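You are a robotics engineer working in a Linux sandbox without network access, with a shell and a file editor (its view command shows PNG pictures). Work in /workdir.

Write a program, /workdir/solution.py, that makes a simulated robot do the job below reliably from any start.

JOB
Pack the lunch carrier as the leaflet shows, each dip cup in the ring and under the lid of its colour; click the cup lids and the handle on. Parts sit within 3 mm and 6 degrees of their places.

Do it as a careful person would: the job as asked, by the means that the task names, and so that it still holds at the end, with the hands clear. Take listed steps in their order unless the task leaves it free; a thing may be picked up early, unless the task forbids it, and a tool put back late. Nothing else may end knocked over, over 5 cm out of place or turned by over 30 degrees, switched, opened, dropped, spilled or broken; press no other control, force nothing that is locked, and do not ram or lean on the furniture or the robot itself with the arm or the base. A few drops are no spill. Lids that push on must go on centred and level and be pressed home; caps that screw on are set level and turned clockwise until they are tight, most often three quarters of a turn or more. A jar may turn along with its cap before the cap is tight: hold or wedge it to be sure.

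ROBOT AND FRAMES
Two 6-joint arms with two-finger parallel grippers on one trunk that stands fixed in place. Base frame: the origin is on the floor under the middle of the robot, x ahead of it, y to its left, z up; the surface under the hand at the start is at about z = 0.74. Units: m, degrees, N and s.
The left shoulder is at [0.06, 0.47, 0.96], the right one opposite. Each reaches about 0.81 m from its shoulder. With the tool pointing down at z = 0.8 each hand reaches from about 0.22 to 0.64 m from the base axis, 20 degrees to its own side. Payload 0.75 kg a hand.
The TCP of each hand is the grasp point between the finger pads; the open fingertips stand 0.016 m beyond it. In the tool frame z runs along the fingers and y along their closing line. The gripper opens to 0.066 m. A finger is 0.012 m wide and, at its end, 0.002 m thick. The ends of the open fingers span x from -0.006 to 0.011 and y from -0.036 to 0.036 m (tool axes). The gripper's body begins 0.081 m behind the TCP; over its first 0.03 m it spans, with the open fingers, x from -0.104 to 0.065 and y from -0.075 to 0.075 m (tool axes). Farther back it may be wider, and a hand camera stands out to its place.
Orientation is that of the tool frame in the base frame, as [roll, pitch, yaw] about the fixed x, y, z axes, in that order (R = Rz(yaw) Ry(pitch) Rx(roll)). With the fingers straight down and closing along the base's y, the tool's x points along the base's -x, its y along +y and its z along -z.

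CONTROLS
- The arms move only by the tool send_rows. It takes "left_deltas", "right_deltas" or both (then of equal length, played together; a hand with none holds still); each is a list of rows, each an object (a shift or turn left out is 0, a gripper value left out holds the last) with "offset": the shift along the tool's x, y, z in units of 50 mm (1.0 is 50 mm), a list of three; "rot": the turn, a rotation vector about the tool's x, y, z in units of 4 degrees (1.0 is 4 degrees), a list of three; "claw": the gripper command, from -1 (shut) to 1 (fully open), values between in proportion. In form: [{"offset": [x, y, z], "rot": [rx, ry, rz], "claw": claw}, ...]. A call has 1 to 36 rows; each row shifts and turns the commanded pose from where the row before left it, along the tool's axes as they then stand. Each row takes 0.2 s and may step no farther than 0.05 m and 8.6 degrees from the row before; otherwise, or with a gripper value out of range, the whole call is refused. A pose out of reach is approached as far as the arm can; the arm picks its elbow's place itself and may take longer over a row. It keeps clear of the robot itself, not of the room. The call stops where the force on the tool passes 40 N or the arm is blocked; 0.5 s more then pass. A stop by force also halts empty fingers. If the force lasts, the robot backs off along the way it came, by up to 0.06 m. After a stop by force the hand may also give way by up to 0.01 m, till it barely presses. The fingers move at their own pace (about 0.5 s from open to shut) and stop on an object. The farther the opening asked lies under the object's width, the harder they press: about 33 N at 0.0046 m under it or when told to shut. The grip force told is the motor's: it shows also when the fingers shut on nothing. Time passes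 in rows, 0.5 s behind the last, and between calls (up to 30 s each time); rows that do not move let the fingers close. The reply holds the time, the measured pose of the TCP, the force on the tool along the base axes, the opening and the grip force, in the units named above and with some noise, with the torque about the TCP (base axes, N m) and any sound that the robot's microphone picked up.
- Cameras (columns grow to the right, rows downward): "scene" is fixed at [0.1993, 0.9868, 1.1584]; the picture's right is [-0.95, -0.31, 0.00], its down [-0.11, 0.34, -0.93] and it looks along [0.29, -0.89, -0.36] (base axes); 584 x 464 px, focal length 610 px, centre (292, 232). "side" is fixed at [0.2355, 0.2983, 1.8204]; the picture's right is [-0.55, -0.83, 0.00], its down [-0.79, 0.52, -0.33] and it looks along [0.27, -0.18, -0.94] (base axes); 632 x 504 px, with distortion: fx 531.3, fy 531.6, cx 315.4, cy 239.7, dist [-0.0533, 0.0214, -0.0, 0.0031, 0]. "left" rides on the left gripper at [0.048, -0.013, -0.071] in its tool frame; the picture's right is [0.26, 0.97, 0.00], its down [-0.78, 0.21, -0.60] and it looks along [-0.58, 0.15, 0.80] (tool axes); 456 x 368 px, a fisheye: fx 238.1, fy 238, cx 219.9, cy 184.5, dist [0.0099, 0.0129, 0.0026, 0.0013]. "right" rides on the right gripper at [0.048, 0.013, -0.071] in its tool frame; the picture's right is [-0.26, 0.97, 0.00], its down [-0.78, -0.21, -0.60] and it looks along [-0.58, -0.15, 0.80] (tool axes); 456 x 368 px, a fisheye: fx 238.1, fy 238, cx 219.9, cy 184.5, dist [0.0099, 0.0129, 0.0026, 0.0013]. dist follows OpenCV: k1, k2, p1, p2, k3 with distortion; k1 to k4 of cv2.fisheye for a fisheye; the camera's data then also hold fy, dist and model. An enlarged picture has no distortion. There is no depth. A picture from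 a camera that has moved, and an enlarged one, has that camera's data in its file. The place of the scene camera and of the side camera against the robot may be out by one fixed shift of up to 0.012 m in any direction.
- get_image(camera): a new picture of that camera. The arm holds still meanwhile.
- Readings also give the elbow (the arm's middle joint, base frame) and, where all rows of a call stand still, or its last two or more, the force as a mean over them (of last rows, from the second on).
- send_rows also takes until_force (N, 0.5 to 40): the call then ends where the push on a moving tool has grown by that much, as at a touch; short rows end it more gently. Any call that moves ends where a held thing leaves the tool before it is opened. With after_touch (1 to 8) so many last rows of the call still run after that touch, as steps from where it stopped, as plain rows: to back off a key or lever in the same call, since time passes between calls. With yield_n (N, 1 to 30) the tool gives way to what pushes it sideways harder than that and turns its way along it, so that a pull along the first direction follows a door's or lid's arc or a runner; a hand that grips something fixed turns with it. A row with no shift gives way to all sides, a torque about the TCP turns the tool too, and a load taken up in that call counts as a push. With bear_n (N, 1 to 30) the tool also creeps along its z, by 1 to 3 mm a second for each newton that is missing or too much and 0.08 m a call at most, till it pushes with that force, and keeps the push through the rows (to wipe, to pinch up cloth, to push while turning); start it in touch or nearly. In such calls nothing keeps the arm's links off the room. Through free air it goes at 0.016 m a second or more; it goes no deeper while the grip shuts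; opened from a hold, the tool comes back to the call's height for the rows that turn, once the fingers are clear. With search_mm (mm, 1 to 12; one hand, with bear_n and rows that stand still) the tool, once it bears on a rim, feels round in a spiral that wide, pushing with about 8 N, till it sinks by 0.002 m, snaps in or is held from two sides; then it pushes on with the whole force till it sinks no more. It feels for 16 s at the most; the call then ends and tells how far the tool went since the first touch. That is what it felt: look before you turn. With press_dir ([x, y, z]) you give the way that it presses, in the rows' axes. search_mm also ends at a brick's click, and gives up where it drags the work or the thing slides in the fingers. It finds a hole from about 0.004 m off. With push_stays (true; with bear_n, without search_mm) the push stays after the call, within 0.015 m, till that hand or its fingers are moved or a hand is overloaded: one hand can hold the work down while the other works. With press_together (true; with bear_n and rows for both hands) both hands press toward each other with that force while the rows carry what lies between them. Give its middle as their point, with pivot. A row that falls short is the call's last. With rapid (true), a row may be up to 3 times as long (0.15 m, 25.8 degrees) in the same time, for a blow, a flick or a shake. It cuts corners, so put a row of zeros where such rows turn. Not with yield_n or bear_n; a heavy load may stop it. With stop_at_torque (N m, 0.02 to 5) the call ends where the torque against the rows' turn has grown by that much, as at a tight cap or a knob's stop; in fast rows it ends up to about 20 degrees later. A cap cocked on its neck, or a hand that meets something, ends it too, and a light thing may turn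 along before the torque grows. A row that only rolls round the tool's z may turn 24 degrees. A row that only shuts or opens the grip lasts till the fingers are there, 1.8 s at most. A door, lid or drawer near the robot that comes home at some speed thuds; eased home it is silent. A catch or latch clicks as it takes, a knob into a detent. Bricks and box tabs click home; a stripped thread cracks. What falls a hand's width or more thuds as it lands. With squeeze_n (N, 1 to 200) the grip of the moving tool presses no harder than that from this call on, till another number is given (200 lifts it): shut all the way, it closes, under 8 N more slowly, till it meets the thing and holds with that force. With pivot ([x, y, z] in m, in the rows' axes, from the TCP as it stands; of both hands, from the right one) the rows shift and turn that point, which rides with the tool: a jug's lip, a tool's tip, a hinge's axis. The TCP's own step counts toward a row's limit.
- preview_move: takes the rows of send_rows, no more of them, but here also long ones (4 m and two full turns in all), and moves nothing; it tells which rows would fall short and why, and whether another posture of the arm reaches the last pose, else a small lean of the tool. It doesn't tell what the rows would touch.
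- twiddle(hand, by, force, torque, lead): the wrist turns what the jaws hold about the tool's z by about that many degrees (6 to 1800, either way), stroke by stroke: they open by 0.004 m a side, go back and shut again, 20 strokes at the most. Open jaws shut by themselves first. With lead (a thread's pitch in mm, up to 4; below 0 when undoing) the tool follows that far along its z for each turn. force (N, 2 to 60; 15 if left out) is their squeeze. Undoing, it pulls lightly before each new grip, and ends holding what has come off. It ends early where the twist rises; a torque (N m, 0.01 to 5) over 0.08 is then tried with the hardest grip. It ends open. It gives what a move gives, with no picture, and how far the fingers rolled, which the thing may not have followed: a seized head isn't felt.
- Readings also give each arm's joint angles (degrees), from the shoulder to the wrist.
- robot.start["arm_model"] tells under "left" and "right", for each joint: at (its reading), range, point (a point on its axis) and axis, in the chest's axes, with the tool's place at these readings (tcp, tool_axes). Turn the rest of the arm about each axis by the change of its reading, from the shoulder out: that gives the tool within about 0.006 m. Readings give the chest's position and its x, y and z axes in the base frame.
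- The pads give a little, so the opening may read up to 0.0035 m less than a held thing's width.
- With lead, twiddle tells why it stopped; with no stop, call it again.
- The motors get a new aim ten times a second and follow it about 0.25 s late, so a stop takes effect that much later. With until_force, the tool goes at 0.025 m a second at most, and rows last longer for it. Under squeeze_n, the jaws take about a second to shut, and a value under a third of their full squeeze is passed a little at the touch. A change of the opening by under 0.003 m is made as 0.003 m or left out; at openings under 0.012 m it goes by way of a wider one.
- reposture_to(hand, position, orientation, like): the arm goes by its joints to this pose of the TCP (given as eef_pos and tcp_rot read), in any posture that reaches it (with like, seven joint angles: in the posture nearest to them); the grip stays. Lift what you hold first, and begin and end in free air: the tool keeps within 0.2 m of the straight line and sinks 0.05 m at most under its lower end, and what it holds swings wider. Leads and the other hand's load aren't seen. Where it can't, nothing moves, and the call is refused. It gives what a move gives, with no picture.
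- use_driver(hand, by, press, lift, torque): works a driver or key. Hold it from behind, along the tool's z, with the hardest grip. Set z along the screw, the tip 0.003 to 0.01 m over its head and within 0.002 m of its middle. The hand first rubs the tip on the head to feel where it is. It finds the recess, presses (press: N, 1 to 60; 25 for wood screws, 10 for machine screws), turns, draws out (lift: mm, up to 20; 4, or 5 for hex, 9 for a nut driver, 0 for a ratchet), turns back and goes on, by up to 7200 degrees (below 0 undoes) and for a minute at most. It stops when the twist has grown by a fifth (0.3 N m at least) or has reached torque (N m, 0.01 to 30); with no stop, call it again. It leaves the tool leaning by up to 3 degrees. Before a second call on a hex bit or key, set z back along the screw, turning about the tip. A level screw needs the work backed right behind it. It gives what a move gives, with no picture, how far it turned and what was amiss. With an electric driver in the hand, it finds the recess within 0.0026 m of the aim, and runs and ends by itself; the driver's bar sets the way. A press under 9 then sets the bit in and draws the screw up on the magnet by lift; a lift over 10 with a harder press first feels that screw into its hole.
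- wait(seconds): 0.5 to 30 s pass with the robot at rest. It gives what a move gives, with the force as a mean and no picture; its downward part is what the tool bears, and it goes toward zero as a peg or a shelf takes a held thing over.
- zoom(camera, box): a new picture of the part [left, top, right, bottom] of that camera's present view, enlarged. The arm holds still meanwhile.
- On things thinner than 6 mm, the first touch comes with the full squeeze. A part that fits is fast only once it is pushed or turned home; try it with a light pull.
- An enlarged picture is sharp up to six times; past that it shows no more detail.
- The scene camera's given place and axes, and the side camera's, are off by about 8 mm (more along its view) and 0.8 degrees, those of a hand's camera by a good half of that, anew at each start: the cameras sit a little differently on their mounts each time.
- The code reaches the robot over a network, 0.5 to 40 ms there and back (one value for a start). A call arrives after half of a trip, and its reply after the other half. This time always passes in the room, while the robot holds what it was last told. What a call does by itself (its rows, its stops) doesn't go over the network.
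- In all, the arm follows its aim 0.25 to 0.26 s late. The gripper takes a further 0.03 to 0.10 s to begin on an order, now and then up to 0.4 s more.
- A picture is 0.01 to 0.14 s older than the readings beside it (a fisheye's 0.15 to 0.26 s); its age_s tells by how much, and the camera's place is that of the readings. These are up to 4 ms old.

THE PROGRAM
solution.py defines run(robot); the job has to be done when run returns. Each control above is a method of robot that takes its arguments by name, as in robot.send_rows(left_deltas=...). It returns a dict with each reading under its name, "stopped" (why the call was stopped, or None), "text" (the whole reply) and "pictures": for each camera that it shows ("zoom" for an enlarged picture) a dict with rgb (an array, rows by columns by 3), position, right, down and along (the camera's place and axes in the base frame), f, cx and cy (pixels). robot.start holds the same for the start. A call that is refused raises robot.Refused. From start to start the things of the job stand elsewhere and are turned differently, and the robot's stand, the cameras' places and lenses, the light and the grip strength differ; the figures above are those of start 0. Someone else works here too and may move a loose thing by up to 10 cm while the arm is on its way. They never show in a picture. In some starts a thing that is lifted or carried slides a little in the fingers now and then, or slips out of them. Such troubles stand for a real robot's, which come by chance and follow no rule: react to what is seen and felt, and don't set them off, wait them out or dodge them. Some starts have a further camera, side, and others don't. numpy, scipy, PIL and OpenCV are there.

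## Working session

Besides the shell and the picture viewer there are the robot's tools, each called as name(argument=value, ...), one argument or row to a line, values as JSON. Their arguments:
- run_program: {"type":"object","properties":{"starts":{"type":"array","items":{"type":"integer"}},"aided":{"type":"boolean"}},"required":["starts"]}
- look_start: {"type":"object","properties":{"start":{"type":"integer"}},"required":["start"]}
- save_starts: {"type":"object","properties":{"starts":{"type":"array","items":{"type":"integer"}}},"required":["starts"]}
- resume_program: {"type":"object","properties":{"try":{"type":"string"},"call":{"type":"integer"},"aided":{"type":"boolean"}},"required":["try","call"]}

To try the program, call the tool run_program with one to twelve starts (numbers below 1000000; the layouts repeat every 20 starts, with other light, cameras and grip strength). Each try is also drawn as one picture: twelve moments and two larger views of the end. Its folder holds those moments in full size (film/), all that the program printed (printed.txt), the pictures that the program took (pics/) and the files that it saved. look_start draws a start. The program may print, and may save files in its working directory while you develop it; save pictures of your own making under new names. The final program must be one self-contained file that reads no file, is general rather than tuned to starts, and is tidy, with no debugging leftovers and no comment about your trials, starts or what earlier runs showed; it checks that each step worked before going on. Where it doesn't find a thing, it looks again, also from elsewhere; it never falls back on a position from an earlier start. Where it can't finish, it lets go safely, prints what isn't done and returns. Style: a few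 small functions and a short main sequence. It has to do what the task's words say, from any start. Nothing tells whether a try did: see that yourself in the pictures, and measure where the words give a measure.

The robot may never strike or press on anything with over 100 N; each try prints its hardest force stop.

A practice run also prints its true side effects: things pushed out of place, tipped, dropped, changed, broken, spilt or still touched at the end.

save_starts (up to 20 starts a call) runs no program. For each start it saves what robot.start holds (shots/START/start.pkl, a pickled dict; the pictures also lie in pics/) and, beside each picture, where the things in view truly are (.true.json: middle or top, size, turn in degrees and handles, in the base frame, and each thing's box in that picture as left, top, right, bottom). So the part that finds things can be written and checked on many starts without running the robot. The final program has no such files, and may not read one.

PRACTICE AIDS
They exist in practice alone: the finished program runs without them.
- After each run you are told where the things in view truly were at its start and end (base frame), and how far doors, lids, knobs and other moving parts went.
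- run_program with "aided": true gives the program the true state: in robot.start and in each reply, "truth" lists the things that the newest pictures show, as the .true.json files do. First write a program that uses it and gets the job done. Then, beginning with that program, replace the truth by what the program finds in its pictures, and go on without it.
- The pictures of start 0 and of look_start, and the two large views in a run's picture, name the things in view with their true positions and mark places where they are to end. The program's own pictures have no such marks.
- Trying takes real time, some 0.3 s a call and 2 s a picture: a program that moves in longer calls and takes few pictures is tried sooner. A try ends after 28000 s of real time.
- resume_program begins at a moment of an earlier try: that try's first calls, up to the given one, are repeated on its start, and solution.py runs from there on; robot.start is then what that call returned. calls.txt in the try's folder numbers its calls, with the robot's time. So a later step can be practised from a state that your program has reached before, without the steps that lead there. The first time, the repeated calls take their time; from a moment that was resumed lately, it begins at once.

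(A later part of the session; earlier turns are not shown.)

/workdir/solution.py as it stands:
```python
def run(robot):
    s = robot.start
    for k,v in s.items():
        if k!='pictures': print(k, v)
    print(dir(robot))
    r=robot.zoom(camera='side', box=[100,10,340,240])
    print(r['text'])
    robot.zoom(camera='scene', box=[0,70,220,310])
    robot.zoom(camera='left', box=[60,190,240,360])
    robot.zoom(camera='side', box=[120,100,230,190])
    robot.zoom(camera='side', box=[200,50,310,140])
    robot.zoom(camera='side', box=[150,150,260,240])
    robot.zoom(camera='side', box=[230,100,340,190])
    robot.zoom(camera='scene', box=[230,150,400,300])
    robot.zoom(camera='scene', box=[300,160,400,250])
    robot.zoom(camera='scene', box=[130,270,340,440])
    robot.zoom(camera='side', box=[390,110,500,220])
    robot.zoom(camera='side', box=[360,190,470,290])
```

View /workdir/runs/002_start0/pics/001_zoom.png

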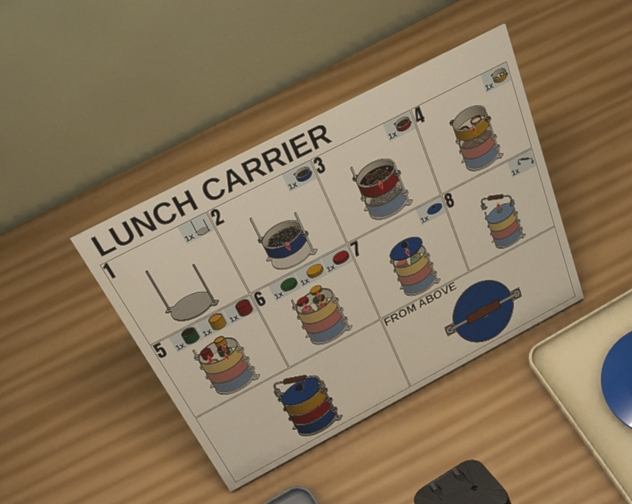

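View /workdir/runs/002_start0/pics/002_zoom.png

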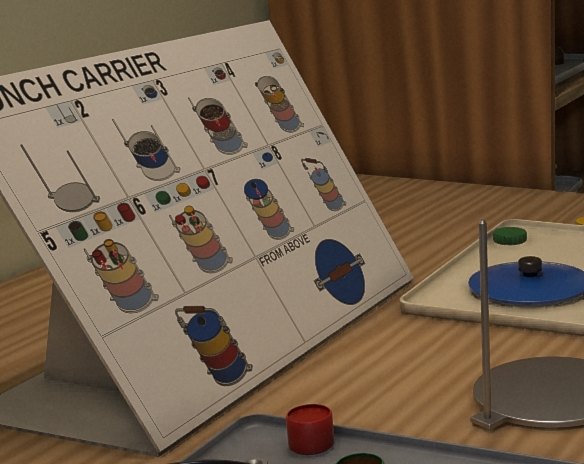

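View /workdir/runs/002_start0/pics/004_zoom.png

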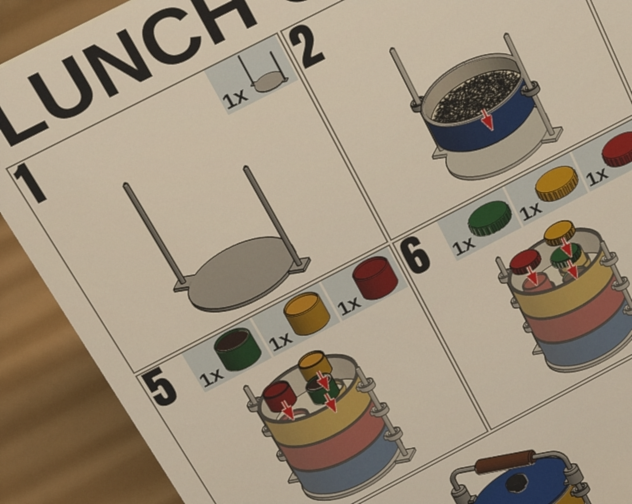

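View /workdir/runs/002_start0/pics/005_zoom.png

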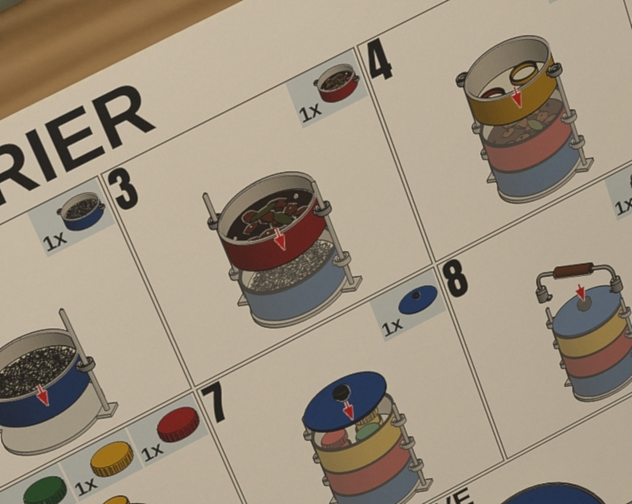

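View /workdir/runs/002_start0/pics/006_zoom.png

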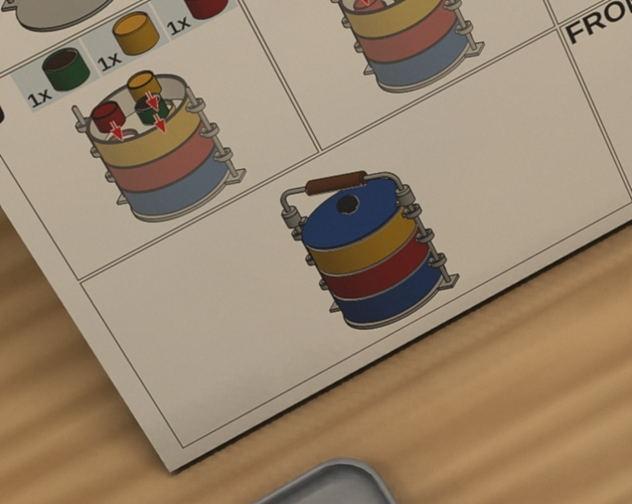

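View /workdir/runs/002_start0/pics/007_zoom.png

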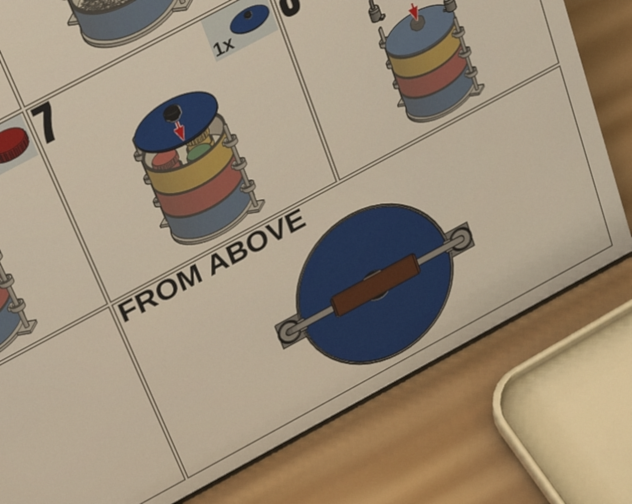

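View /workdir/runs/002_start0/pics/008_zoom.png

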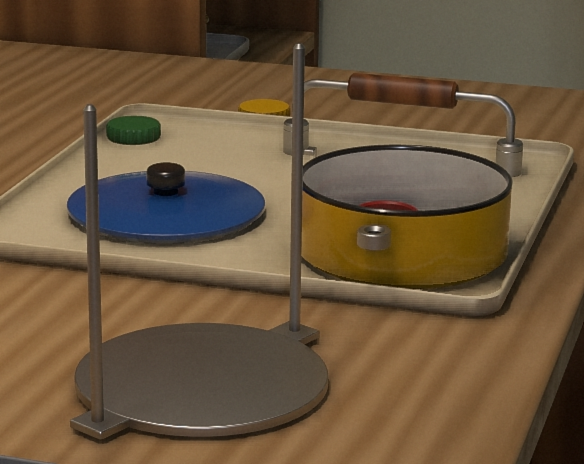

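View /workdir/runs/002_start0/pics/009_zoom.png

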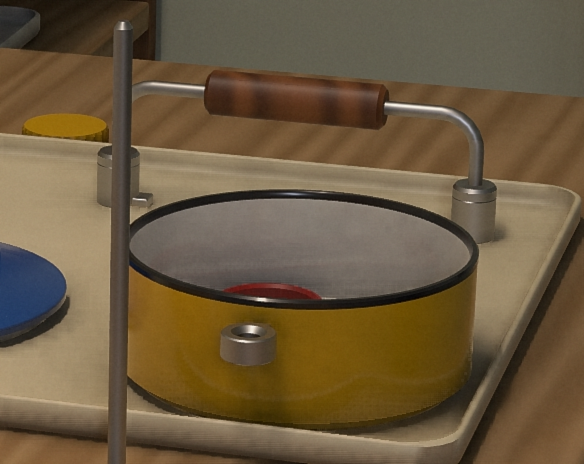

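View /workdir/runs/002_start0/pics/010_zoom.png

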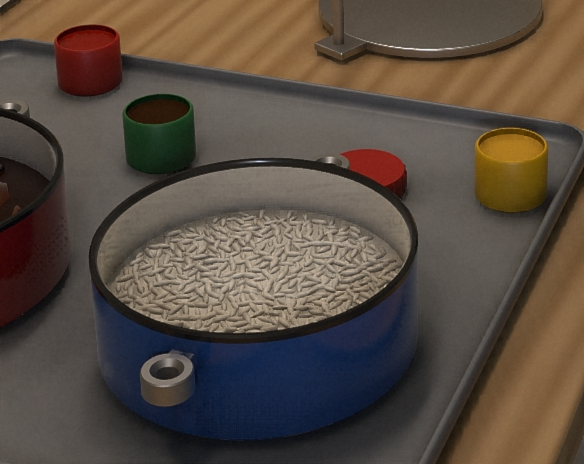

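View /workdir/runs/002_start0/pics/011_zoom.png

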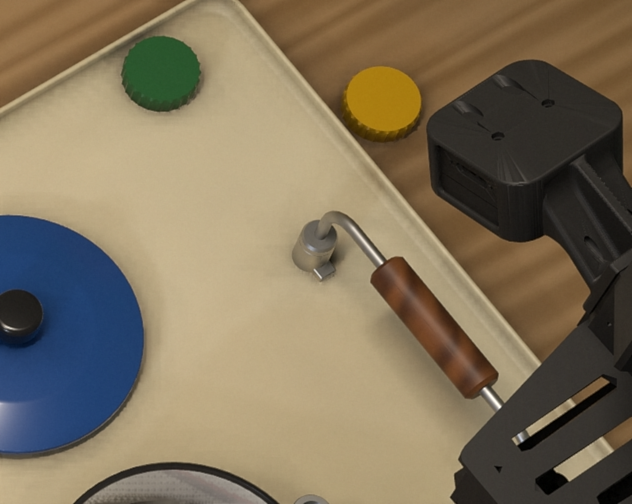

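View /workdir/runs/002_start0/pics/012_zoom.png

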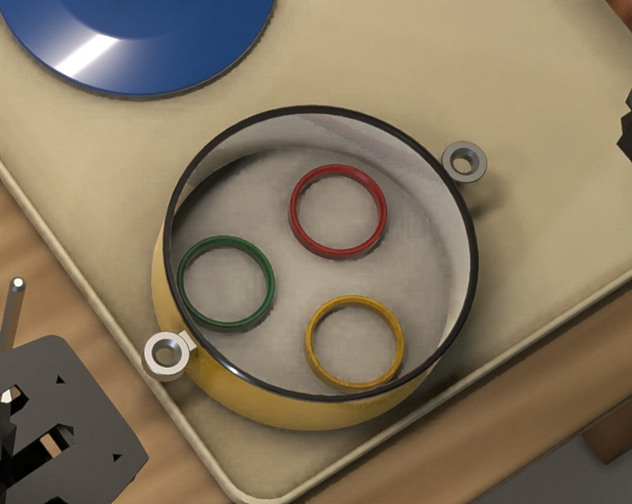

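View /workdir/runs/002_start0/film.png

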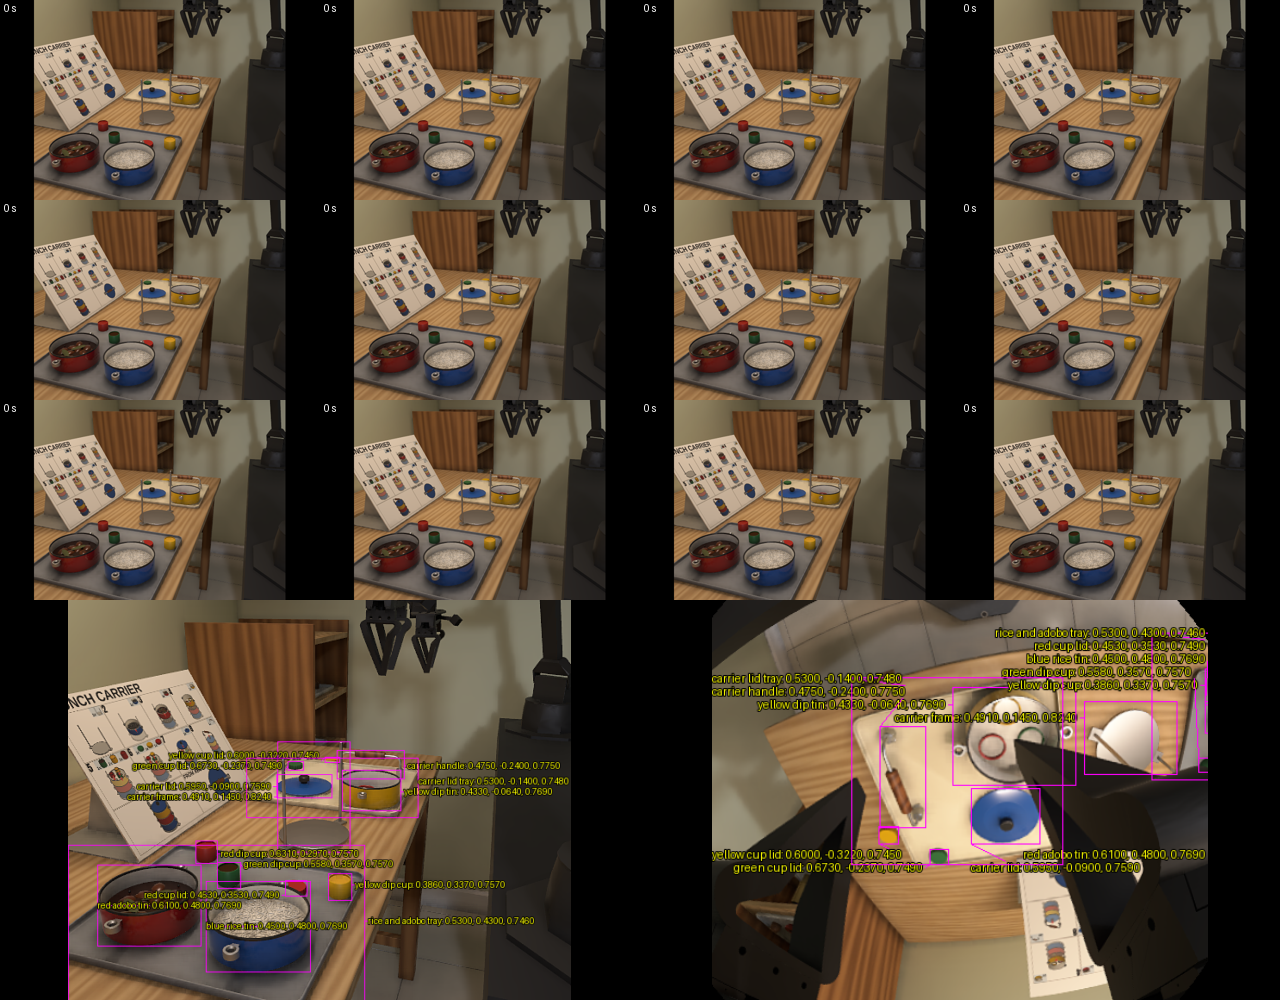

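```bash
cd /workdir; cat > /tmp/a.py <<'E'
import pickle, json, glob, numpy as np
from PIL import Image
for s in range(20):
    d=pickle.load(open(f'shots/{s}/start.pkl','rb'))
    T={}
    for f in glob.glob(f'shots/{s}/pics/*.true.json'):
        for t in json.load(open(f))['things']: T[t['name']]=t
    print('==',s, list(d['pictures']), d['left_eef_pos'], d['right_eef_pos'], d['chest position'], d['chest axes'][0])
    for c in ('scene','side'):
        if c in d['pictures']:
            p=d['pictures'][c]; print('  ',c,p['position'],np.round(p['along'],2),p['f'],p['rgb'].shape)
    print('   '+'; '.join(f"{n.replace('carrier ','')} {t['centre'][0]},{t['centre'][1]},{t['foot_top_z'][0]} {t['yaw']:.0f}" for n,t in T.items()))
    if s in(0,1,2): print({n:t['size'] for n,t in T.items()})
for c in ('scene','side','left','right'):
    W=Image.new('RGB',(5*400,4*320))
    for s in range(20):
        d=pickle.load(open(f'shots/{s}/start.pkl','rb'))
        if c in d['pictures']:
            W.paste(Image.fromarray(d['pictures'][c]['rgb']).resize((400,320)),(s%5*400,s//5*320))
    W.save(f'/tmp/all_{c}.png')
E
python3 /tmp/a.py
```

```text
== 0 ['scene', 'right', 'left', 'side'] [0.3582, 0.2168, 1.0698] [0.334, -0.1178, 1.0361] [0.0002, 0.0, 0.96] [1.0, 0.0004, 0.0]
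   scene [0.1993 0.9868 1.1584] [ 0.29 -0.89 -0.36] 609.9 (464, 584, 3)
   side [0.2355 0.2983 1.8204] [ 0.27 -0.18 -0.94] 531.3 (504, 632, 3)
   frame 0.491,0.145,0.74 -113; blue rice tin 0.45,0.48,0.744 -90; red adobo tin 0.61,0.48,0.744 -90; yellow dip tin 0.433,-0.064,0.744 90; red dip cup 0.631,0.297,0.744 140; yellow dip cup 0.386,0.337,0.744 89; green dip cup 0.558,0.357,0.744 140; lid 0.595,-0.09,0.744 1; red cup lid 0.453,0.353,0.744 71; yellow cup lid 0.6,-0.322,0.74 6; green cup lid 0.673,-0.237,0.744 -16; handle 0.475,-0.24,0.744 0; lid tray 0.53,-0.14,0.74 -90; rice and adobo tray 0.53,0.43,0.74 -90
{'carrier frame': [0.17, 0.132, 0.168], 'blue rice tin': [0.171, 0.128, 0.05], 'red adobo tin': [0.171, 0.128, 0.05], 'yellow dip tin': [0.171, 0.128, 0.05], 'red dip cup': [0.034, 0.034, 0.027], 'yellow dip cup': [0.034, 0.034, 0.027], 'green dip cup': [0.034, 0.034, 0.027], 'carrier lid': [0.128, 0.128, 0.031], 'red cup lid': [0.04, 0.04, 0.011], 'yellow cup lid': [0.04, 0.04, 0.011], 'green cup lid': [0.04, 0.04, 0.011], 'carrier handle': [0.17, 0.019, 0.062], 'carrier lid tray': [0.31, 0.34, 0.016], 'rice and adobo tray': [0.31, 0.34, 0.013]}
== 1 ['scene', 'right', 'left', 'side'] [0.3171, 0.1581, 1.0805] [0.3777, -0.1802, 0.9919] [0.0001, 0.0001, 0.9599] [1.0, 0.0, 0.0]
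   scene [-0.0055  0.8634  1.2034] [ 0.41 -0.81 -0.42] 582.6 (464, 584, 3)
   side [0.1519 0.1099 1.8248] [ 0.21 -0.1  -0.97] 515.6 (504, 632, 3)
   frame 0.486,0.112,0.74 -5; blue rice tin 0.35,0.43,0.744 -90; red adobo tin 0.51,0.43,0.744 -90; yellow dip tin 0.333,-0.108,0.744 -84; red dip cup 0.572,0.309,0.744 117; yellow dip cup 0.322,0.306,0.744 -108; green dip cup 0.465,0.285,0.744 -90; lid 0.508,-0.125,0.744 83; red cup lid 0.397,0.285,0.744 -90; yellow cup lid 0.426,-0.373,0.74 -71; green cup lid 0.543,-0.248,0.744 -170; handle 0.339,-0.294,0.743 118; lid tray 0.43,-0.19,0.74 -90; rice and adobo tray 0.43,0.38,0.74 -90
{'carrier frame': [0.17, 0.132, 0.168], 'blue rice tin': [0.171, 0.128, 0.05], 'red adobo tin': [0.171, 0.128, 0.05], 'yellow dip tin': [0.171, 0.128, 0.05], 'red dip cup': [0.034, 0.034, 0.027], 'yellow dip cup': [0.034, 0.034, 0.027], 'green dip cup': [0.034, 0.034, 0.027], 'carrier lid': [0.128, 0.128, 0.031], 'red cup lid': [0.04, 0.04, 0.011], 'yellow cup lid': [0.04, 0.04, 0.011], 'green cup lid': [0.04, 0.04, 0.011], 'carrier handle': [0.17, 0.019, 0.062], 'carrier lid tray': [0.31, 0.34, 0.016], 'rice and adobo tray': [0.31, 0.34, 0.013]}
== 2 ['scene', 'right', 'left', 'side'] [0.3128, 0.1658, 1.0472] [0.2756, -0.091, 1.0809] [0.0, 0.0001, 0.96] [1.0, 0.0, 0.0]
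   scene [ 0.181  -0.6924  1.1977] [ 0.37  0.84 -0.4 ] 590.7 (464, 584, 3)
   side [0.2747 0.1525 1.8449] [ 0.19 -0.03 -0.98] 562.4 (504, 632, 3)
   frame 0.455,0.142,0.74 -116; blue rice tin 0.427,0.517,0.744 166; red adobo tin 0.61,0.48,0.744 -90; yellow dip tin 0.45,-0.095,0.744 -90; red dip cup 0.725,0.448,0.74 37; yellow dip cup 0.396,0.341,0.744 -180; green dip cup 0.565,0.335,0.744 -90; lid 0.61,-0.09,0.744 -90; red cup lid 0.496,0.319,0.744 -111; yellow cup lid 0.595,-0.238,0.744 -90; green cup lid 0.65,-0.26,0.744 97; handle 0.475,-0.24,0.744 0; lid tray 0.53,-0.14,0.74 -90
{'carrier frame': [0.17, 0.132, 0.168], 'blue rice tin': [0.171, 0.128, 0.05], 'red adobo tin': [0.171, 0.128, 0.05], 'yellow dip tin': [0.171, 0.128, 0.05], 'red dip cup': [0.034, 0.034, 0.027], 'yellow dip cup': [0.034, 0.034, 0.027], 'green dip cup': [0.034, 0.034, 0.027], 'carrier lid': [0.128, 0.128, 0.031], 'red cup lid': [0.04, 0.04, 0.011], 'yellow cup lid': [0.04, 0.04, 0.011], 'green cup lid': [0.04, 0.04, 0.011], 'carrier handle': [0.17, 0.019, 0.062], 'carrier lid tray': [0.31, 0.34, 0.016]}
== 3 ['scene', 'right', 'left', 'side'] [0.3194, 0.1534, 1.0231] [0.3772, -0.1808, 0.9912] [0.0, -0.0002, 0.9601] [1.0, 0.0004, 0.0]
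   scene [ 0.1095 -0.7921  1.2102] [ 0.34  0.84 -0.42] 578.4 (464, 584, 3)
   side [0.7182 0.1544 2.1451] [-0.21 -0.07 -0.97] 658.3 (504, 632, 3)
   frame 0.397,0.097,0.74 -55; blue rice tin 0.35,0.43,0.744 -90; red adobo tin 0.51,0.43,0.744 -90; yellow dip tin 0.335,-0.166,0.744 87; red dip cup 0.56,0.29,0.744 3; yellow dip cup 0.287,0.267,0.744 -143; green dip cup 0.465,0.285,0.744 -90; lid 0.52,-0.106,0.744 -83; red cup lid 0.397,0.285,0.744 -90; yellow cup lid 0.435,-0.377,0.74 -77; green cup lid 0.568,-0.298,0.744 -79; handle 0.375,-0.29,0.744 0; lid tray 0.43,-0.19,0.74 -90; rice and adobo tray 0.43,0.38,0.74 -90; lunch leaflet 0.716,0.064,0.74 -89
== 4 ['scene', 'right', 'left', 'side'] [0.266, 0.1163, 1.0788] [0.2767, -0.0871, 1.0667] [0.0001, 0.0001, 0.9599] [1.0, 0.0, 0.0]
   scene [ 0.0927 -0.7891  1.1821] [ 0.38  0.84 -0.37] 619.0 (464, 584, 3)
   side [0.1965 0.3142 1.8115] [ 0.23 -0.24 -0.94] 457.9 (504, 632, 3)
   frame 0.405,0.12,0.74 -7; blue rice tin 0.396,0.466,0.744 -2; red adobo tin 0.56,0.43,0.744 -90; yellow dip tin 0.421,-0.105,0.744 94; red dip cup 0.58,0.285,0.744 -90; yellow dip cup 0.425,0.326,0.744 -150; green dip cup 0.515,0.285,0.744 -90; lid 0.574,-0.11,0.744 92; red cup lid 0.438,0.254,0.744 -91; yellow cup lid 0.519,-0.376,0.74 -24; green cup lid 0.605,-0.265,0.744 -90; handle 0.384,-0.28,0.744 137; lid tray 0.48,-0.19,0.74 -90
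== 5 ['scene', 'right', 'left', 'side'] [0.3216, 0.148, 1.0556] [0.28, -0.0756, 1.0628] [0.0001, -0.0001, 0.96] [1.0, 0.0004, 0.0]
   scene [ 0.259  -0.785   1.1249] [ 0.26  0.92 -0.31] 586.4 (464, 584, 3)
   side [0.2194 0.3412 1.7926] [ 0.23 -0.28 -0.93] 477.0 (504, 632, 3)
   frame 0.465,0.112,0.74 12; blue rice tin 0.45,0.43,0.744 -90; red adobo tin 0.61,0.43,0.744 -90; yellow dip tin 0.427,-0.116,0.744 65; red dip cup 0.637,0.26,0.744 -109; yellow dip cup 0.427,0.304,0.744 81; green dip cup 0.565,0.285,0.744 -90; lid 0.61,-0.14,0.744 -90; red cup lid 0.481,0.263,0.744 95; yellow cup lid 0.595,-0.288,0.744 -90; green cup lid 0.649,-0.292,0.744 93; handle 0.475,-0.29,0.744 0; lid tray 0.53,-0.19,0.74 -90; rice and adobo tray 0.53,0.38,0.74 -90
== 6 ['scene', 'right', 'left', 'side'] [0.3494, 0.0573, 1.0166] [0.3885, -0.2681, 0.9927] [-0.0001, 0.0001, 0.9601] [1.0, 0.0, 0.0]
   scene [ 0.0862 -0.8407  1.077 ] [ 0.42  0.87 -0.26] 637.4 (464, 584, 3)
   side [0.4439 0.0749 1.825 ] [-0.05 -0.1  -0.99] 478.9 (504, 632, 3)
   frame 0.48,0.03,0.74 -11; blue rice tin 0.35,0.33,0.744 -90; red adobo tin 0.51,0.33,0.744 -90; yellow dip tin 0.35,-0.245,0.744 -90; red dip cup 0.555,0.176,0.744 147; yellow dip cup 0.296,0.192,0.744 -29; green dip cup 0.457,0.167,0.744 31; lid 0.51,-0.24,0.744 -90; red cup lid 0.397,0.185,0.744 -90; yellow cup lid 0.471,-0.344,0.744 76; green cup lid 0.555,-0.365,0.744 -90; handle 0.375,-0.39,0.744 0; lid tray 0.43,-0.29,0.74 -90; rice and adobo tray 0.43,0.28,0.74 -90; lunch leaflet 0.719,0.104,0.74 -93
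== 7 ['scene', 'right', 'left', 'side'] [0.3274, 0.1357, 1.0275] [0.3327, -0.1212, 0.9888] [-0.0, -0.0, 0.9601] [1.0, 0.0004, 0.0]
   scene [0.2968 0.9633 1.1034] [ 0.18 -0.94 -0.3 ] 616.3 (464, 584, 3)
   side [0.4189 0.3175 1.7921] [ 0.   -0.22 -0.98] 448.8 (504, 632, 3)
   frame 0.471,0.096,0.74 -12; blue rice tin 0.4,0.43,0.744 -90; red adobo tin 0.56,0.43,0.744 -90; yellow dip tin 0.4,-0.145,0.744 -90; red dip cup 0.592,0.303,0.744 -17; yellow dip cup 0.368,0.305,0.744 -58; green dip cup 0.515,0.285,0.744 -90; lid 0.56,-0.14,0.744 -90; red cup lid 0.454,0.265,0.744 -78; yellow cup lid 0.545,-0.243,0.744 176; green cup lid 0.605,-0.265,0.744 -90; handle 0.365,-0.289,0.742 -6; lid tray 0.48,-0.19,0.74 -90; rice and adobo tray 0.48,0.38,0.74 -90
== 8 ['scene', 'right', 'left', 'side'] [0.3921, 0.2553, 1.0304] [0.3478, -0.0646, 0.9816] [-0.0001, 0.0001, 0.9601] [1.0, 0.0, 0.0]
   scene [-0.0069  0.9551  1.1317] [ 0.41 -0.85 -0.34] 637.4 (464, 584, 3)
   side [ 0.1587 -0.0623  1.7775] [ 0.21  0.14 -0.97] 580.9 (504, 632, 3)
   frame 0.441,0.147,0.74 -108; blue rice tin 0.35,0.48,0.744 -90; red adobo tin 0.527,0.44,0.744 1; yellow dip tin 0.35,-0.095,0.744 -90; red dip cup 0.57,0.303,0.744 -5; yellow dip cup 0.285,0.357,0.744 -38; green dip cup 0.464,0.313,0.744 39; lid 0.51,-0.09,0.744 -90; red cup lid 0.363,0.358,0.744 91; yellow cup lid 0.497,-0.191,0.744 7; green cup lid 0.555,-0.215,0.744 -90; handle 0.375,-0.24,0.744 0; lid tray 0.43,-0.14,0.74 -90; rice and adobo tray 0.43,0.43,0.74 -90; lunch leaflet 0.723,0.044,0.74 -94
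== 9 ['scene', 'right', 'left', 'side'] [0.4171, 0.2636, 1.012] [0.3235, -0.1437, 0.9983] [-0.0001, 0.0002, 0.9599] [1.0, 0.0, 0.0]
   scene [ 0.185  -0.7033  1.111 ] [ 0.3   0.89 -0.33] 607.5 (464, 584, 3)
   side [0.6395 0.3958 1.7659] [-0.21 -0.26 -0.94] 485.6 (504, 632, 3)
   frame 0.495,0.129,0.74 -177; blue rice tin 0.4,0.48,0.744 -90; red adobo tin 0.56,0.48,0.744 -90; yellow dip tin 0.4,-0.095,0.744 -90; red dip cup 0.556,0.348,0.744 36; yellow dip cup 0.355,0.32,0.744 -162; green dip cup 0.481,0.24,0.74 134; lid 0.56,-0.09,0.744 -90; red cup lid 0.447,0.335,0.744 -90; yellow cup lid 0.545,-0.238,0.744 -90; green cup lid 0.605,-0.215,0.744 -90; handle 0.425,-0.24,0.744 0; lid tray 0.48,-0.14,0.74 -90; rice and adobo tray 0.48,0.43,0.74 -90; lunch leaflet 0.763,0.142,0.74 -89
== 10 ['scene', 'right', 'left', 'side'] [0.3659, 0.2527, 1.0143] [0.3521, -0.0318, 0.9552] [0.0001, 0.0, 0.9598] [1.0, 0.0, 0.0]
   scene [-0.0518  0.979   1.1288] [ 0.55 -0.78 -0.29] 637.4 (464, 584, 3)
   side [0.6653 0.1457 1.8293] [-0.25  0.02 -0.97] 573.8 (504, 632, 3)
   frame 0.482,0.206,0.74 161; blue rice tin 0.4,0.53,0.744 -90; red adobo tin 0.56,0.53,0.744 -90; yellow dip tin 0.4,-0.045,0.744 -90; red dip cup 0.606,0.362,0.744 10; yellow dip cup 0.34,0.399,0.744 -44; green dip cup 0.518,0.4,0.744 8; lid 0.56,-0.04,0.744 -90; red cup lid 0.447,0.385,0.744 -90; yellow cup lid 0.545,-0.188,0.744 -90; green cup lid 0.605,-0.214,0.744 -143; handle 0.425,-0.19,0.744 0; lid tray 0.48,-0.09,0.74 -90; rice and adobo tray 0.48,0.48,0.74 -90; lunch leaflet 0.768,0.176,0.74 -88
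== 11 ['scene', 'right', 'left', 'side'] [0.4357, 0.3359, 1.0103] [0.3467, -0.0695, 0.9795] [-0.0001, 0.0, 0.9602] [1.0, 0.0, 0.0]
   scene [-0.1744  1.1978  1.4305] [ 0.41 -0.77 -0.48] 637.4 (464, 584, 3)
   side [-0.0426 -0.0499  2.1153] [ 0.32  0.1  -0.94] 658.3 (504, 632, 3)
   frame 0.434,0.233,0.74 -3; blue rice tin 0.35,0.53,0.744 -90; red adobo tin 0.51,0.53,0.744 -90; yellow dip tin 0.35,-0.045,0.744 -90; red dip cup 0.514,0.378,0.744 176; yellow dip cup 0.31,0.398,0.744 135; green dip cup 0.465,0.385,0.744 -90; lid 0.51,-0.04,0.744 -90; red cup lid 0.401,0.359,0.744 71; yellow cup lid 0.445,-0.279,0.74 2; green cup lid 0.563,-0.142,0.744 5; handle 0.375,-0.19,0.744 0; lid tray 0.43,-0.09,0.74 -90; rice and adobo tray 0.43,0.48,0.74 -90; lunch leaflet 0.724,0.18,0.74 -87
== 12 ['scene', 'right', 'left', 'side'] [0.3334, 0.1199, 1.0159] [0.3577, -0.2173, 1.0595] [0.0002, -0.0, 0.9601] [1.0, 0.0004, 0.0]
   scene [ 0.1959 -0.794   1.0931] [ 0.37  0.89 -0.28] 609.4 (464, 584, 3)
   side [0.5194 0.1052 1.826 ] [-0.02 -0.08 -1.  ] 458.9 (504, 632, 3)
   frame 0.576,0.058,0.74 -19; blue rice tin 0.45,0.38,0.744 -90; red adobo tin 0.61,0.38,0.744 -90; yellow dip tin 0.45,-0.195,0.744 -90; red dip cup 0.649,0.258,0.744 17; yellow dip cup 0.408,0.212,0.744 56; green dip cup 0.565,0.235,0.744 -90; lid 0.592,-0.217,0.744 0; red cup lid 0.509,0.201,0.744 -86; yellow cup lid 0.595,-0.338,0.744 -90; green cup lid 0.655,-0.315,0.744 -90; handle 0.475,-0.34,0.744 0; lid tray 0.53,-0.24,0.74 -90; rice and adobo tray 0.53,0.33,0.74 -90
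== 13 ['scene', 'right', 'left', 'side'] [0.312, 0.1685, 1.0794] [0.3222, -0.1475, 1.0589] [0.0, 0.0, 0.9599] [1.0, 0.0, 0.0]
   scene [ 0.158  -0.7052  1.1735] [ 0.34  0.84 -0.42] 606.0 (464, 584, 3)
   side [0.2388 0.1546 1.8385] [ 0.19 -0.03 -0.98] 589.9 (504, 632, 3)
   frame 0.437,0.11,0.74 0; blue rice tin 0.4,0.48,0.744 -90; red adobo tin 0.56,0.48,0.744 -90; yellow dip tin 0.4,-0.095,0.744 -90; red dip cup 0.615,0.295,0.744 -10; yellow dip cup 0.359,0.303,0.744 -171; green dip cup 0.435,0.25,0.74 -4; lid 0.56,-0.09,0.744 -90; red cup lid 0.441,0.353,0.744 17; yellow cup lid 0.545,-0.238,0.744 -90; green cup lid 0.622,-0.224,0.744 51; handle 0.362,-0.225,0.742 180; lid tray 0.48,-0.14,0.74 -90
== 14 ['scene', 'right', 'left', 'side'] [0.3693, 0.1967, 0.9995] [0.3379, -0.1052, 0.9894] [-0.0, -0.0001, 0.9599] [1.0, 0.0, 0.0]
   scene [0.2006 1.017  1.2481] [ 0.23 -0.85 -0.47] 539.2 (464, 584, 3)
   side [0.4504 0.4068 2.1899] [-0.02 -0.19 -0.98] 574.2 (504, 632, 3)
   frame 0.512,0.129,0.74 17; blue rice tin 0.361,0.509,0.744 69; red adobo tin 0.561,0.469,0.744 -179; yellow dip tin 0.4,-0.095,0.744 -90; red dip cup 0.593,0.365,0.744 12; yellow dip cup 0.332,0.329,0.744 -64; green dip cup 0.493,0.34,0.744 -90; lid 0.56,-0.09,0.744 -90; red cup lid 0.412,0.365,0.744 -82; yellow cup lid 0.563,-0.261,0.744 111; green cup lid 0.618,-0.231,0.744 -168; handle 0.403,-0.219,0.743 -170; lid tray 0.48,-0.14,0.74 -90; rice and adobo tray 0.458,0.436,0.74 -90; lunch leaflet 0.772,0.151,0.74 -93
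== 15 ['scene', 'right', 'left', 'side'] [0.3164, 0.1592, 1.0539] [0.3233, -0.1451, 1.0519] [0.0, 0.0, 0.9599] [1.0, 0.0, 0.0]
   scene [-0.0331  0.8575  1.2332] [ 0.43 -0.79 -0.44] 589.1 (464, 584, 3)
   side [0.6402 0.1907 1.8128] [-0.26 -0.16 -0.95] 540.1 (504, 632, 3)
   frame 0.409,0.072,0.74 16; blue rice tin 0.35,0.43,0.744 -90; red adobo tin 0.51,0.43,0.744 -90; yellow dip tin 0.35,-0.145,0.744 -90; red dip cup 0.548,0.3,0.744 -29; yellow dip cup 0.33,0.285,0.744 -90; green dip cup 0.465,0.285,0.744 -90; lid 0.51,-0.14,0.744 -90; red cup lid 0.397,0.285,0.744 -90; yellow cup lid 0.5,-0.365,0.74 -63; green cup lid 0.553,-0.28,0.744 -102; handle 0.379,-0.298,0.742 110; lid tray 0.43,-0.19,0.74 -90; rice and adobo tray 0.43,0.38,0.74 -90
== 16 ['scene', 'right', 'left', 'side'] [0.2711, 0.1042, 1.0747] [0.3248, -0.1415, 1.0398] [0.0, 0.0001, 0.9602] [1.0, 0.0, 0.0]
   scene [0.0086 0.8443 1.1107] [ 0.54 -0.79 -0.29] 602.6 (464, 584, 3)
   side [0.5142 0.0169 1.8454] [-0.06 -0.01 -1.  ] 514.0 (504, 632, 3)
   frame 0.455,0.089,0.74 102; blue rice tin 0.45,0.43,0.744 -90; red adobo tin 0.61,0.43,0.744 -90; yellow dip tin 0.45,-0.145,0.744 -90; red dip cup 0.654,0.274,0.744 -110; yellow dip cup 0.43,0.285,0.744 -90; green dip cup 0.565,0.285,0.744 -90; lid 0.61,-0.14,0.744 -90; red cup lid 0.497,0.285,0.744 -90; yellow cup lid 0.546,-0.372,0.74 178; green cup lid 0.641,-0.296,0.744 156; handle 0.475,-0.29,0.744 0; lid tray 0.53,-0.19,0.74 -90
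== 17 ['scene', 'right', 'left', 'side'] [0.2663, 0.1152, 1.079] [0.3284, -0.1322, 1.0345] [-0.0001, -0.0001, 0.9598] [1.0, 0.0, 0.0]
   scene [0.0118 0.9384 1.1474] [ 0.38 -0.87 -0.32] 637.4 (464, 584, 3)
   side [-0.0026  0.4023  2.1147] [ 0.28 -0.24 -0.93] 658.3 (504, 632, 3)
   frame 0.502,0.078,0.74 87; blue rice tin 0.35,0.43,0.744 -90; red adobo tin 0.51,0.43,0.744 -90; yellow dip tin 0.35,-0.145,0.744 -90; red dip cup 0.562,0.259,0.744 136; yellow dip cup 0.33,0.285,0.744 -90; green dip cup 0.457,0.269,0.744 -87; lid 0.51,-0.14,0.744 -90; red cup lid 0.396,0.255,0.744 -41; yellow cup lid 0.502,-0.263,0.744 -22; green cup lid 0.576,-0.27,0.744 108; handle 0.375,-0.29,0.744 0; lid tray 0.43,-0.19,0.74 -90
== 18 ['scene', 'right', 'left', 'side'] [0.34, 0.0979, 1.0423] [0.4344, -0.2882, 0.9829] [-0.0001, -0.0, 0.9601] [1.0, 0.0, 0.0]
   scene [0.2372 0.9255 1.1497] [ 0.16 -0.92 -0.36] 637.4 (464, 584, 3)
   side [0.1353 0.1248 1.841 ] [ 0.29 -0.16 -0.94] 566.7 (504, 632, 3)
   frame 0.371,0.036,0.74 81; blue rice tin 0.35,0.38,0.744 -90; red adobo tin 0.51,0.38,0.744 -90; yellow dip tin 0.35,-0.195,0.744 -90; red dip cup 0.569,0.221,0.744 5; yellow dip cup 0.33,0.235,0.744 -90; green dip cup 0.465,0.235,0.744 -90; lid 0.5,-0.184,0.744 80; red cup lid 0.397,0.235,0.744 -90; yellow cup lid 0.526,-0.424,0.74 98; green cup lid 0.555,-0.315,0.744 -90; handle 0.325,-0.359,0.74 -136; lid tray 0.43,-0.24,0.74 -90; rice and adobo tray 0.43,0.33,0.74 -90; lunch leaflet 0.714,0.055,0.74 -91
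== 19 ['scene', 'right', 'left', 'side'] [0.428, 0.3389, 1.025] [0.3498, -0.0564, 0.9825] [0.0, -0.0, 0.9601] [1.0, 0.0, 0.0]
   scene [0.0643 1.0084 1.2735] [ 0.37 -0.8  -0.48] 584.1 (464, 584, 3)
   side [ 0.1741 -0.0906  1.8032] [ 0.21  0.21 -0.96] 574.0 (504, 632, 3)
   frame 0.463,0.194,0.74 142; blue rice tin 0.35,0.53,0.744 -90; red adobo tin 0.51,0.53,0.744 -90; yellow dip tin 0.35,-0.045,0.744 -90; red dip cup 0.558,0.39,0.744 -58; yellow dip cup 0.291,0.399,0.744 162; green dip cup 0.465,0.385,0.744 -90; lid 0.51,-0.04,0.744 -90; red cup lid 0.383,0.354,0.744 1; yellow cup lid 0.518,-0.142,0.744 18; green cup lid 0.563,-0.213,0.744 -64; handle 0.351,-0.165,0.743 175; lid tray 0.43,-0.09,0.74 -90; rice and adobo tray 0.43,0.48,0.74 -90; lunch leaflet 0.724,0.184,0.74 -88
```

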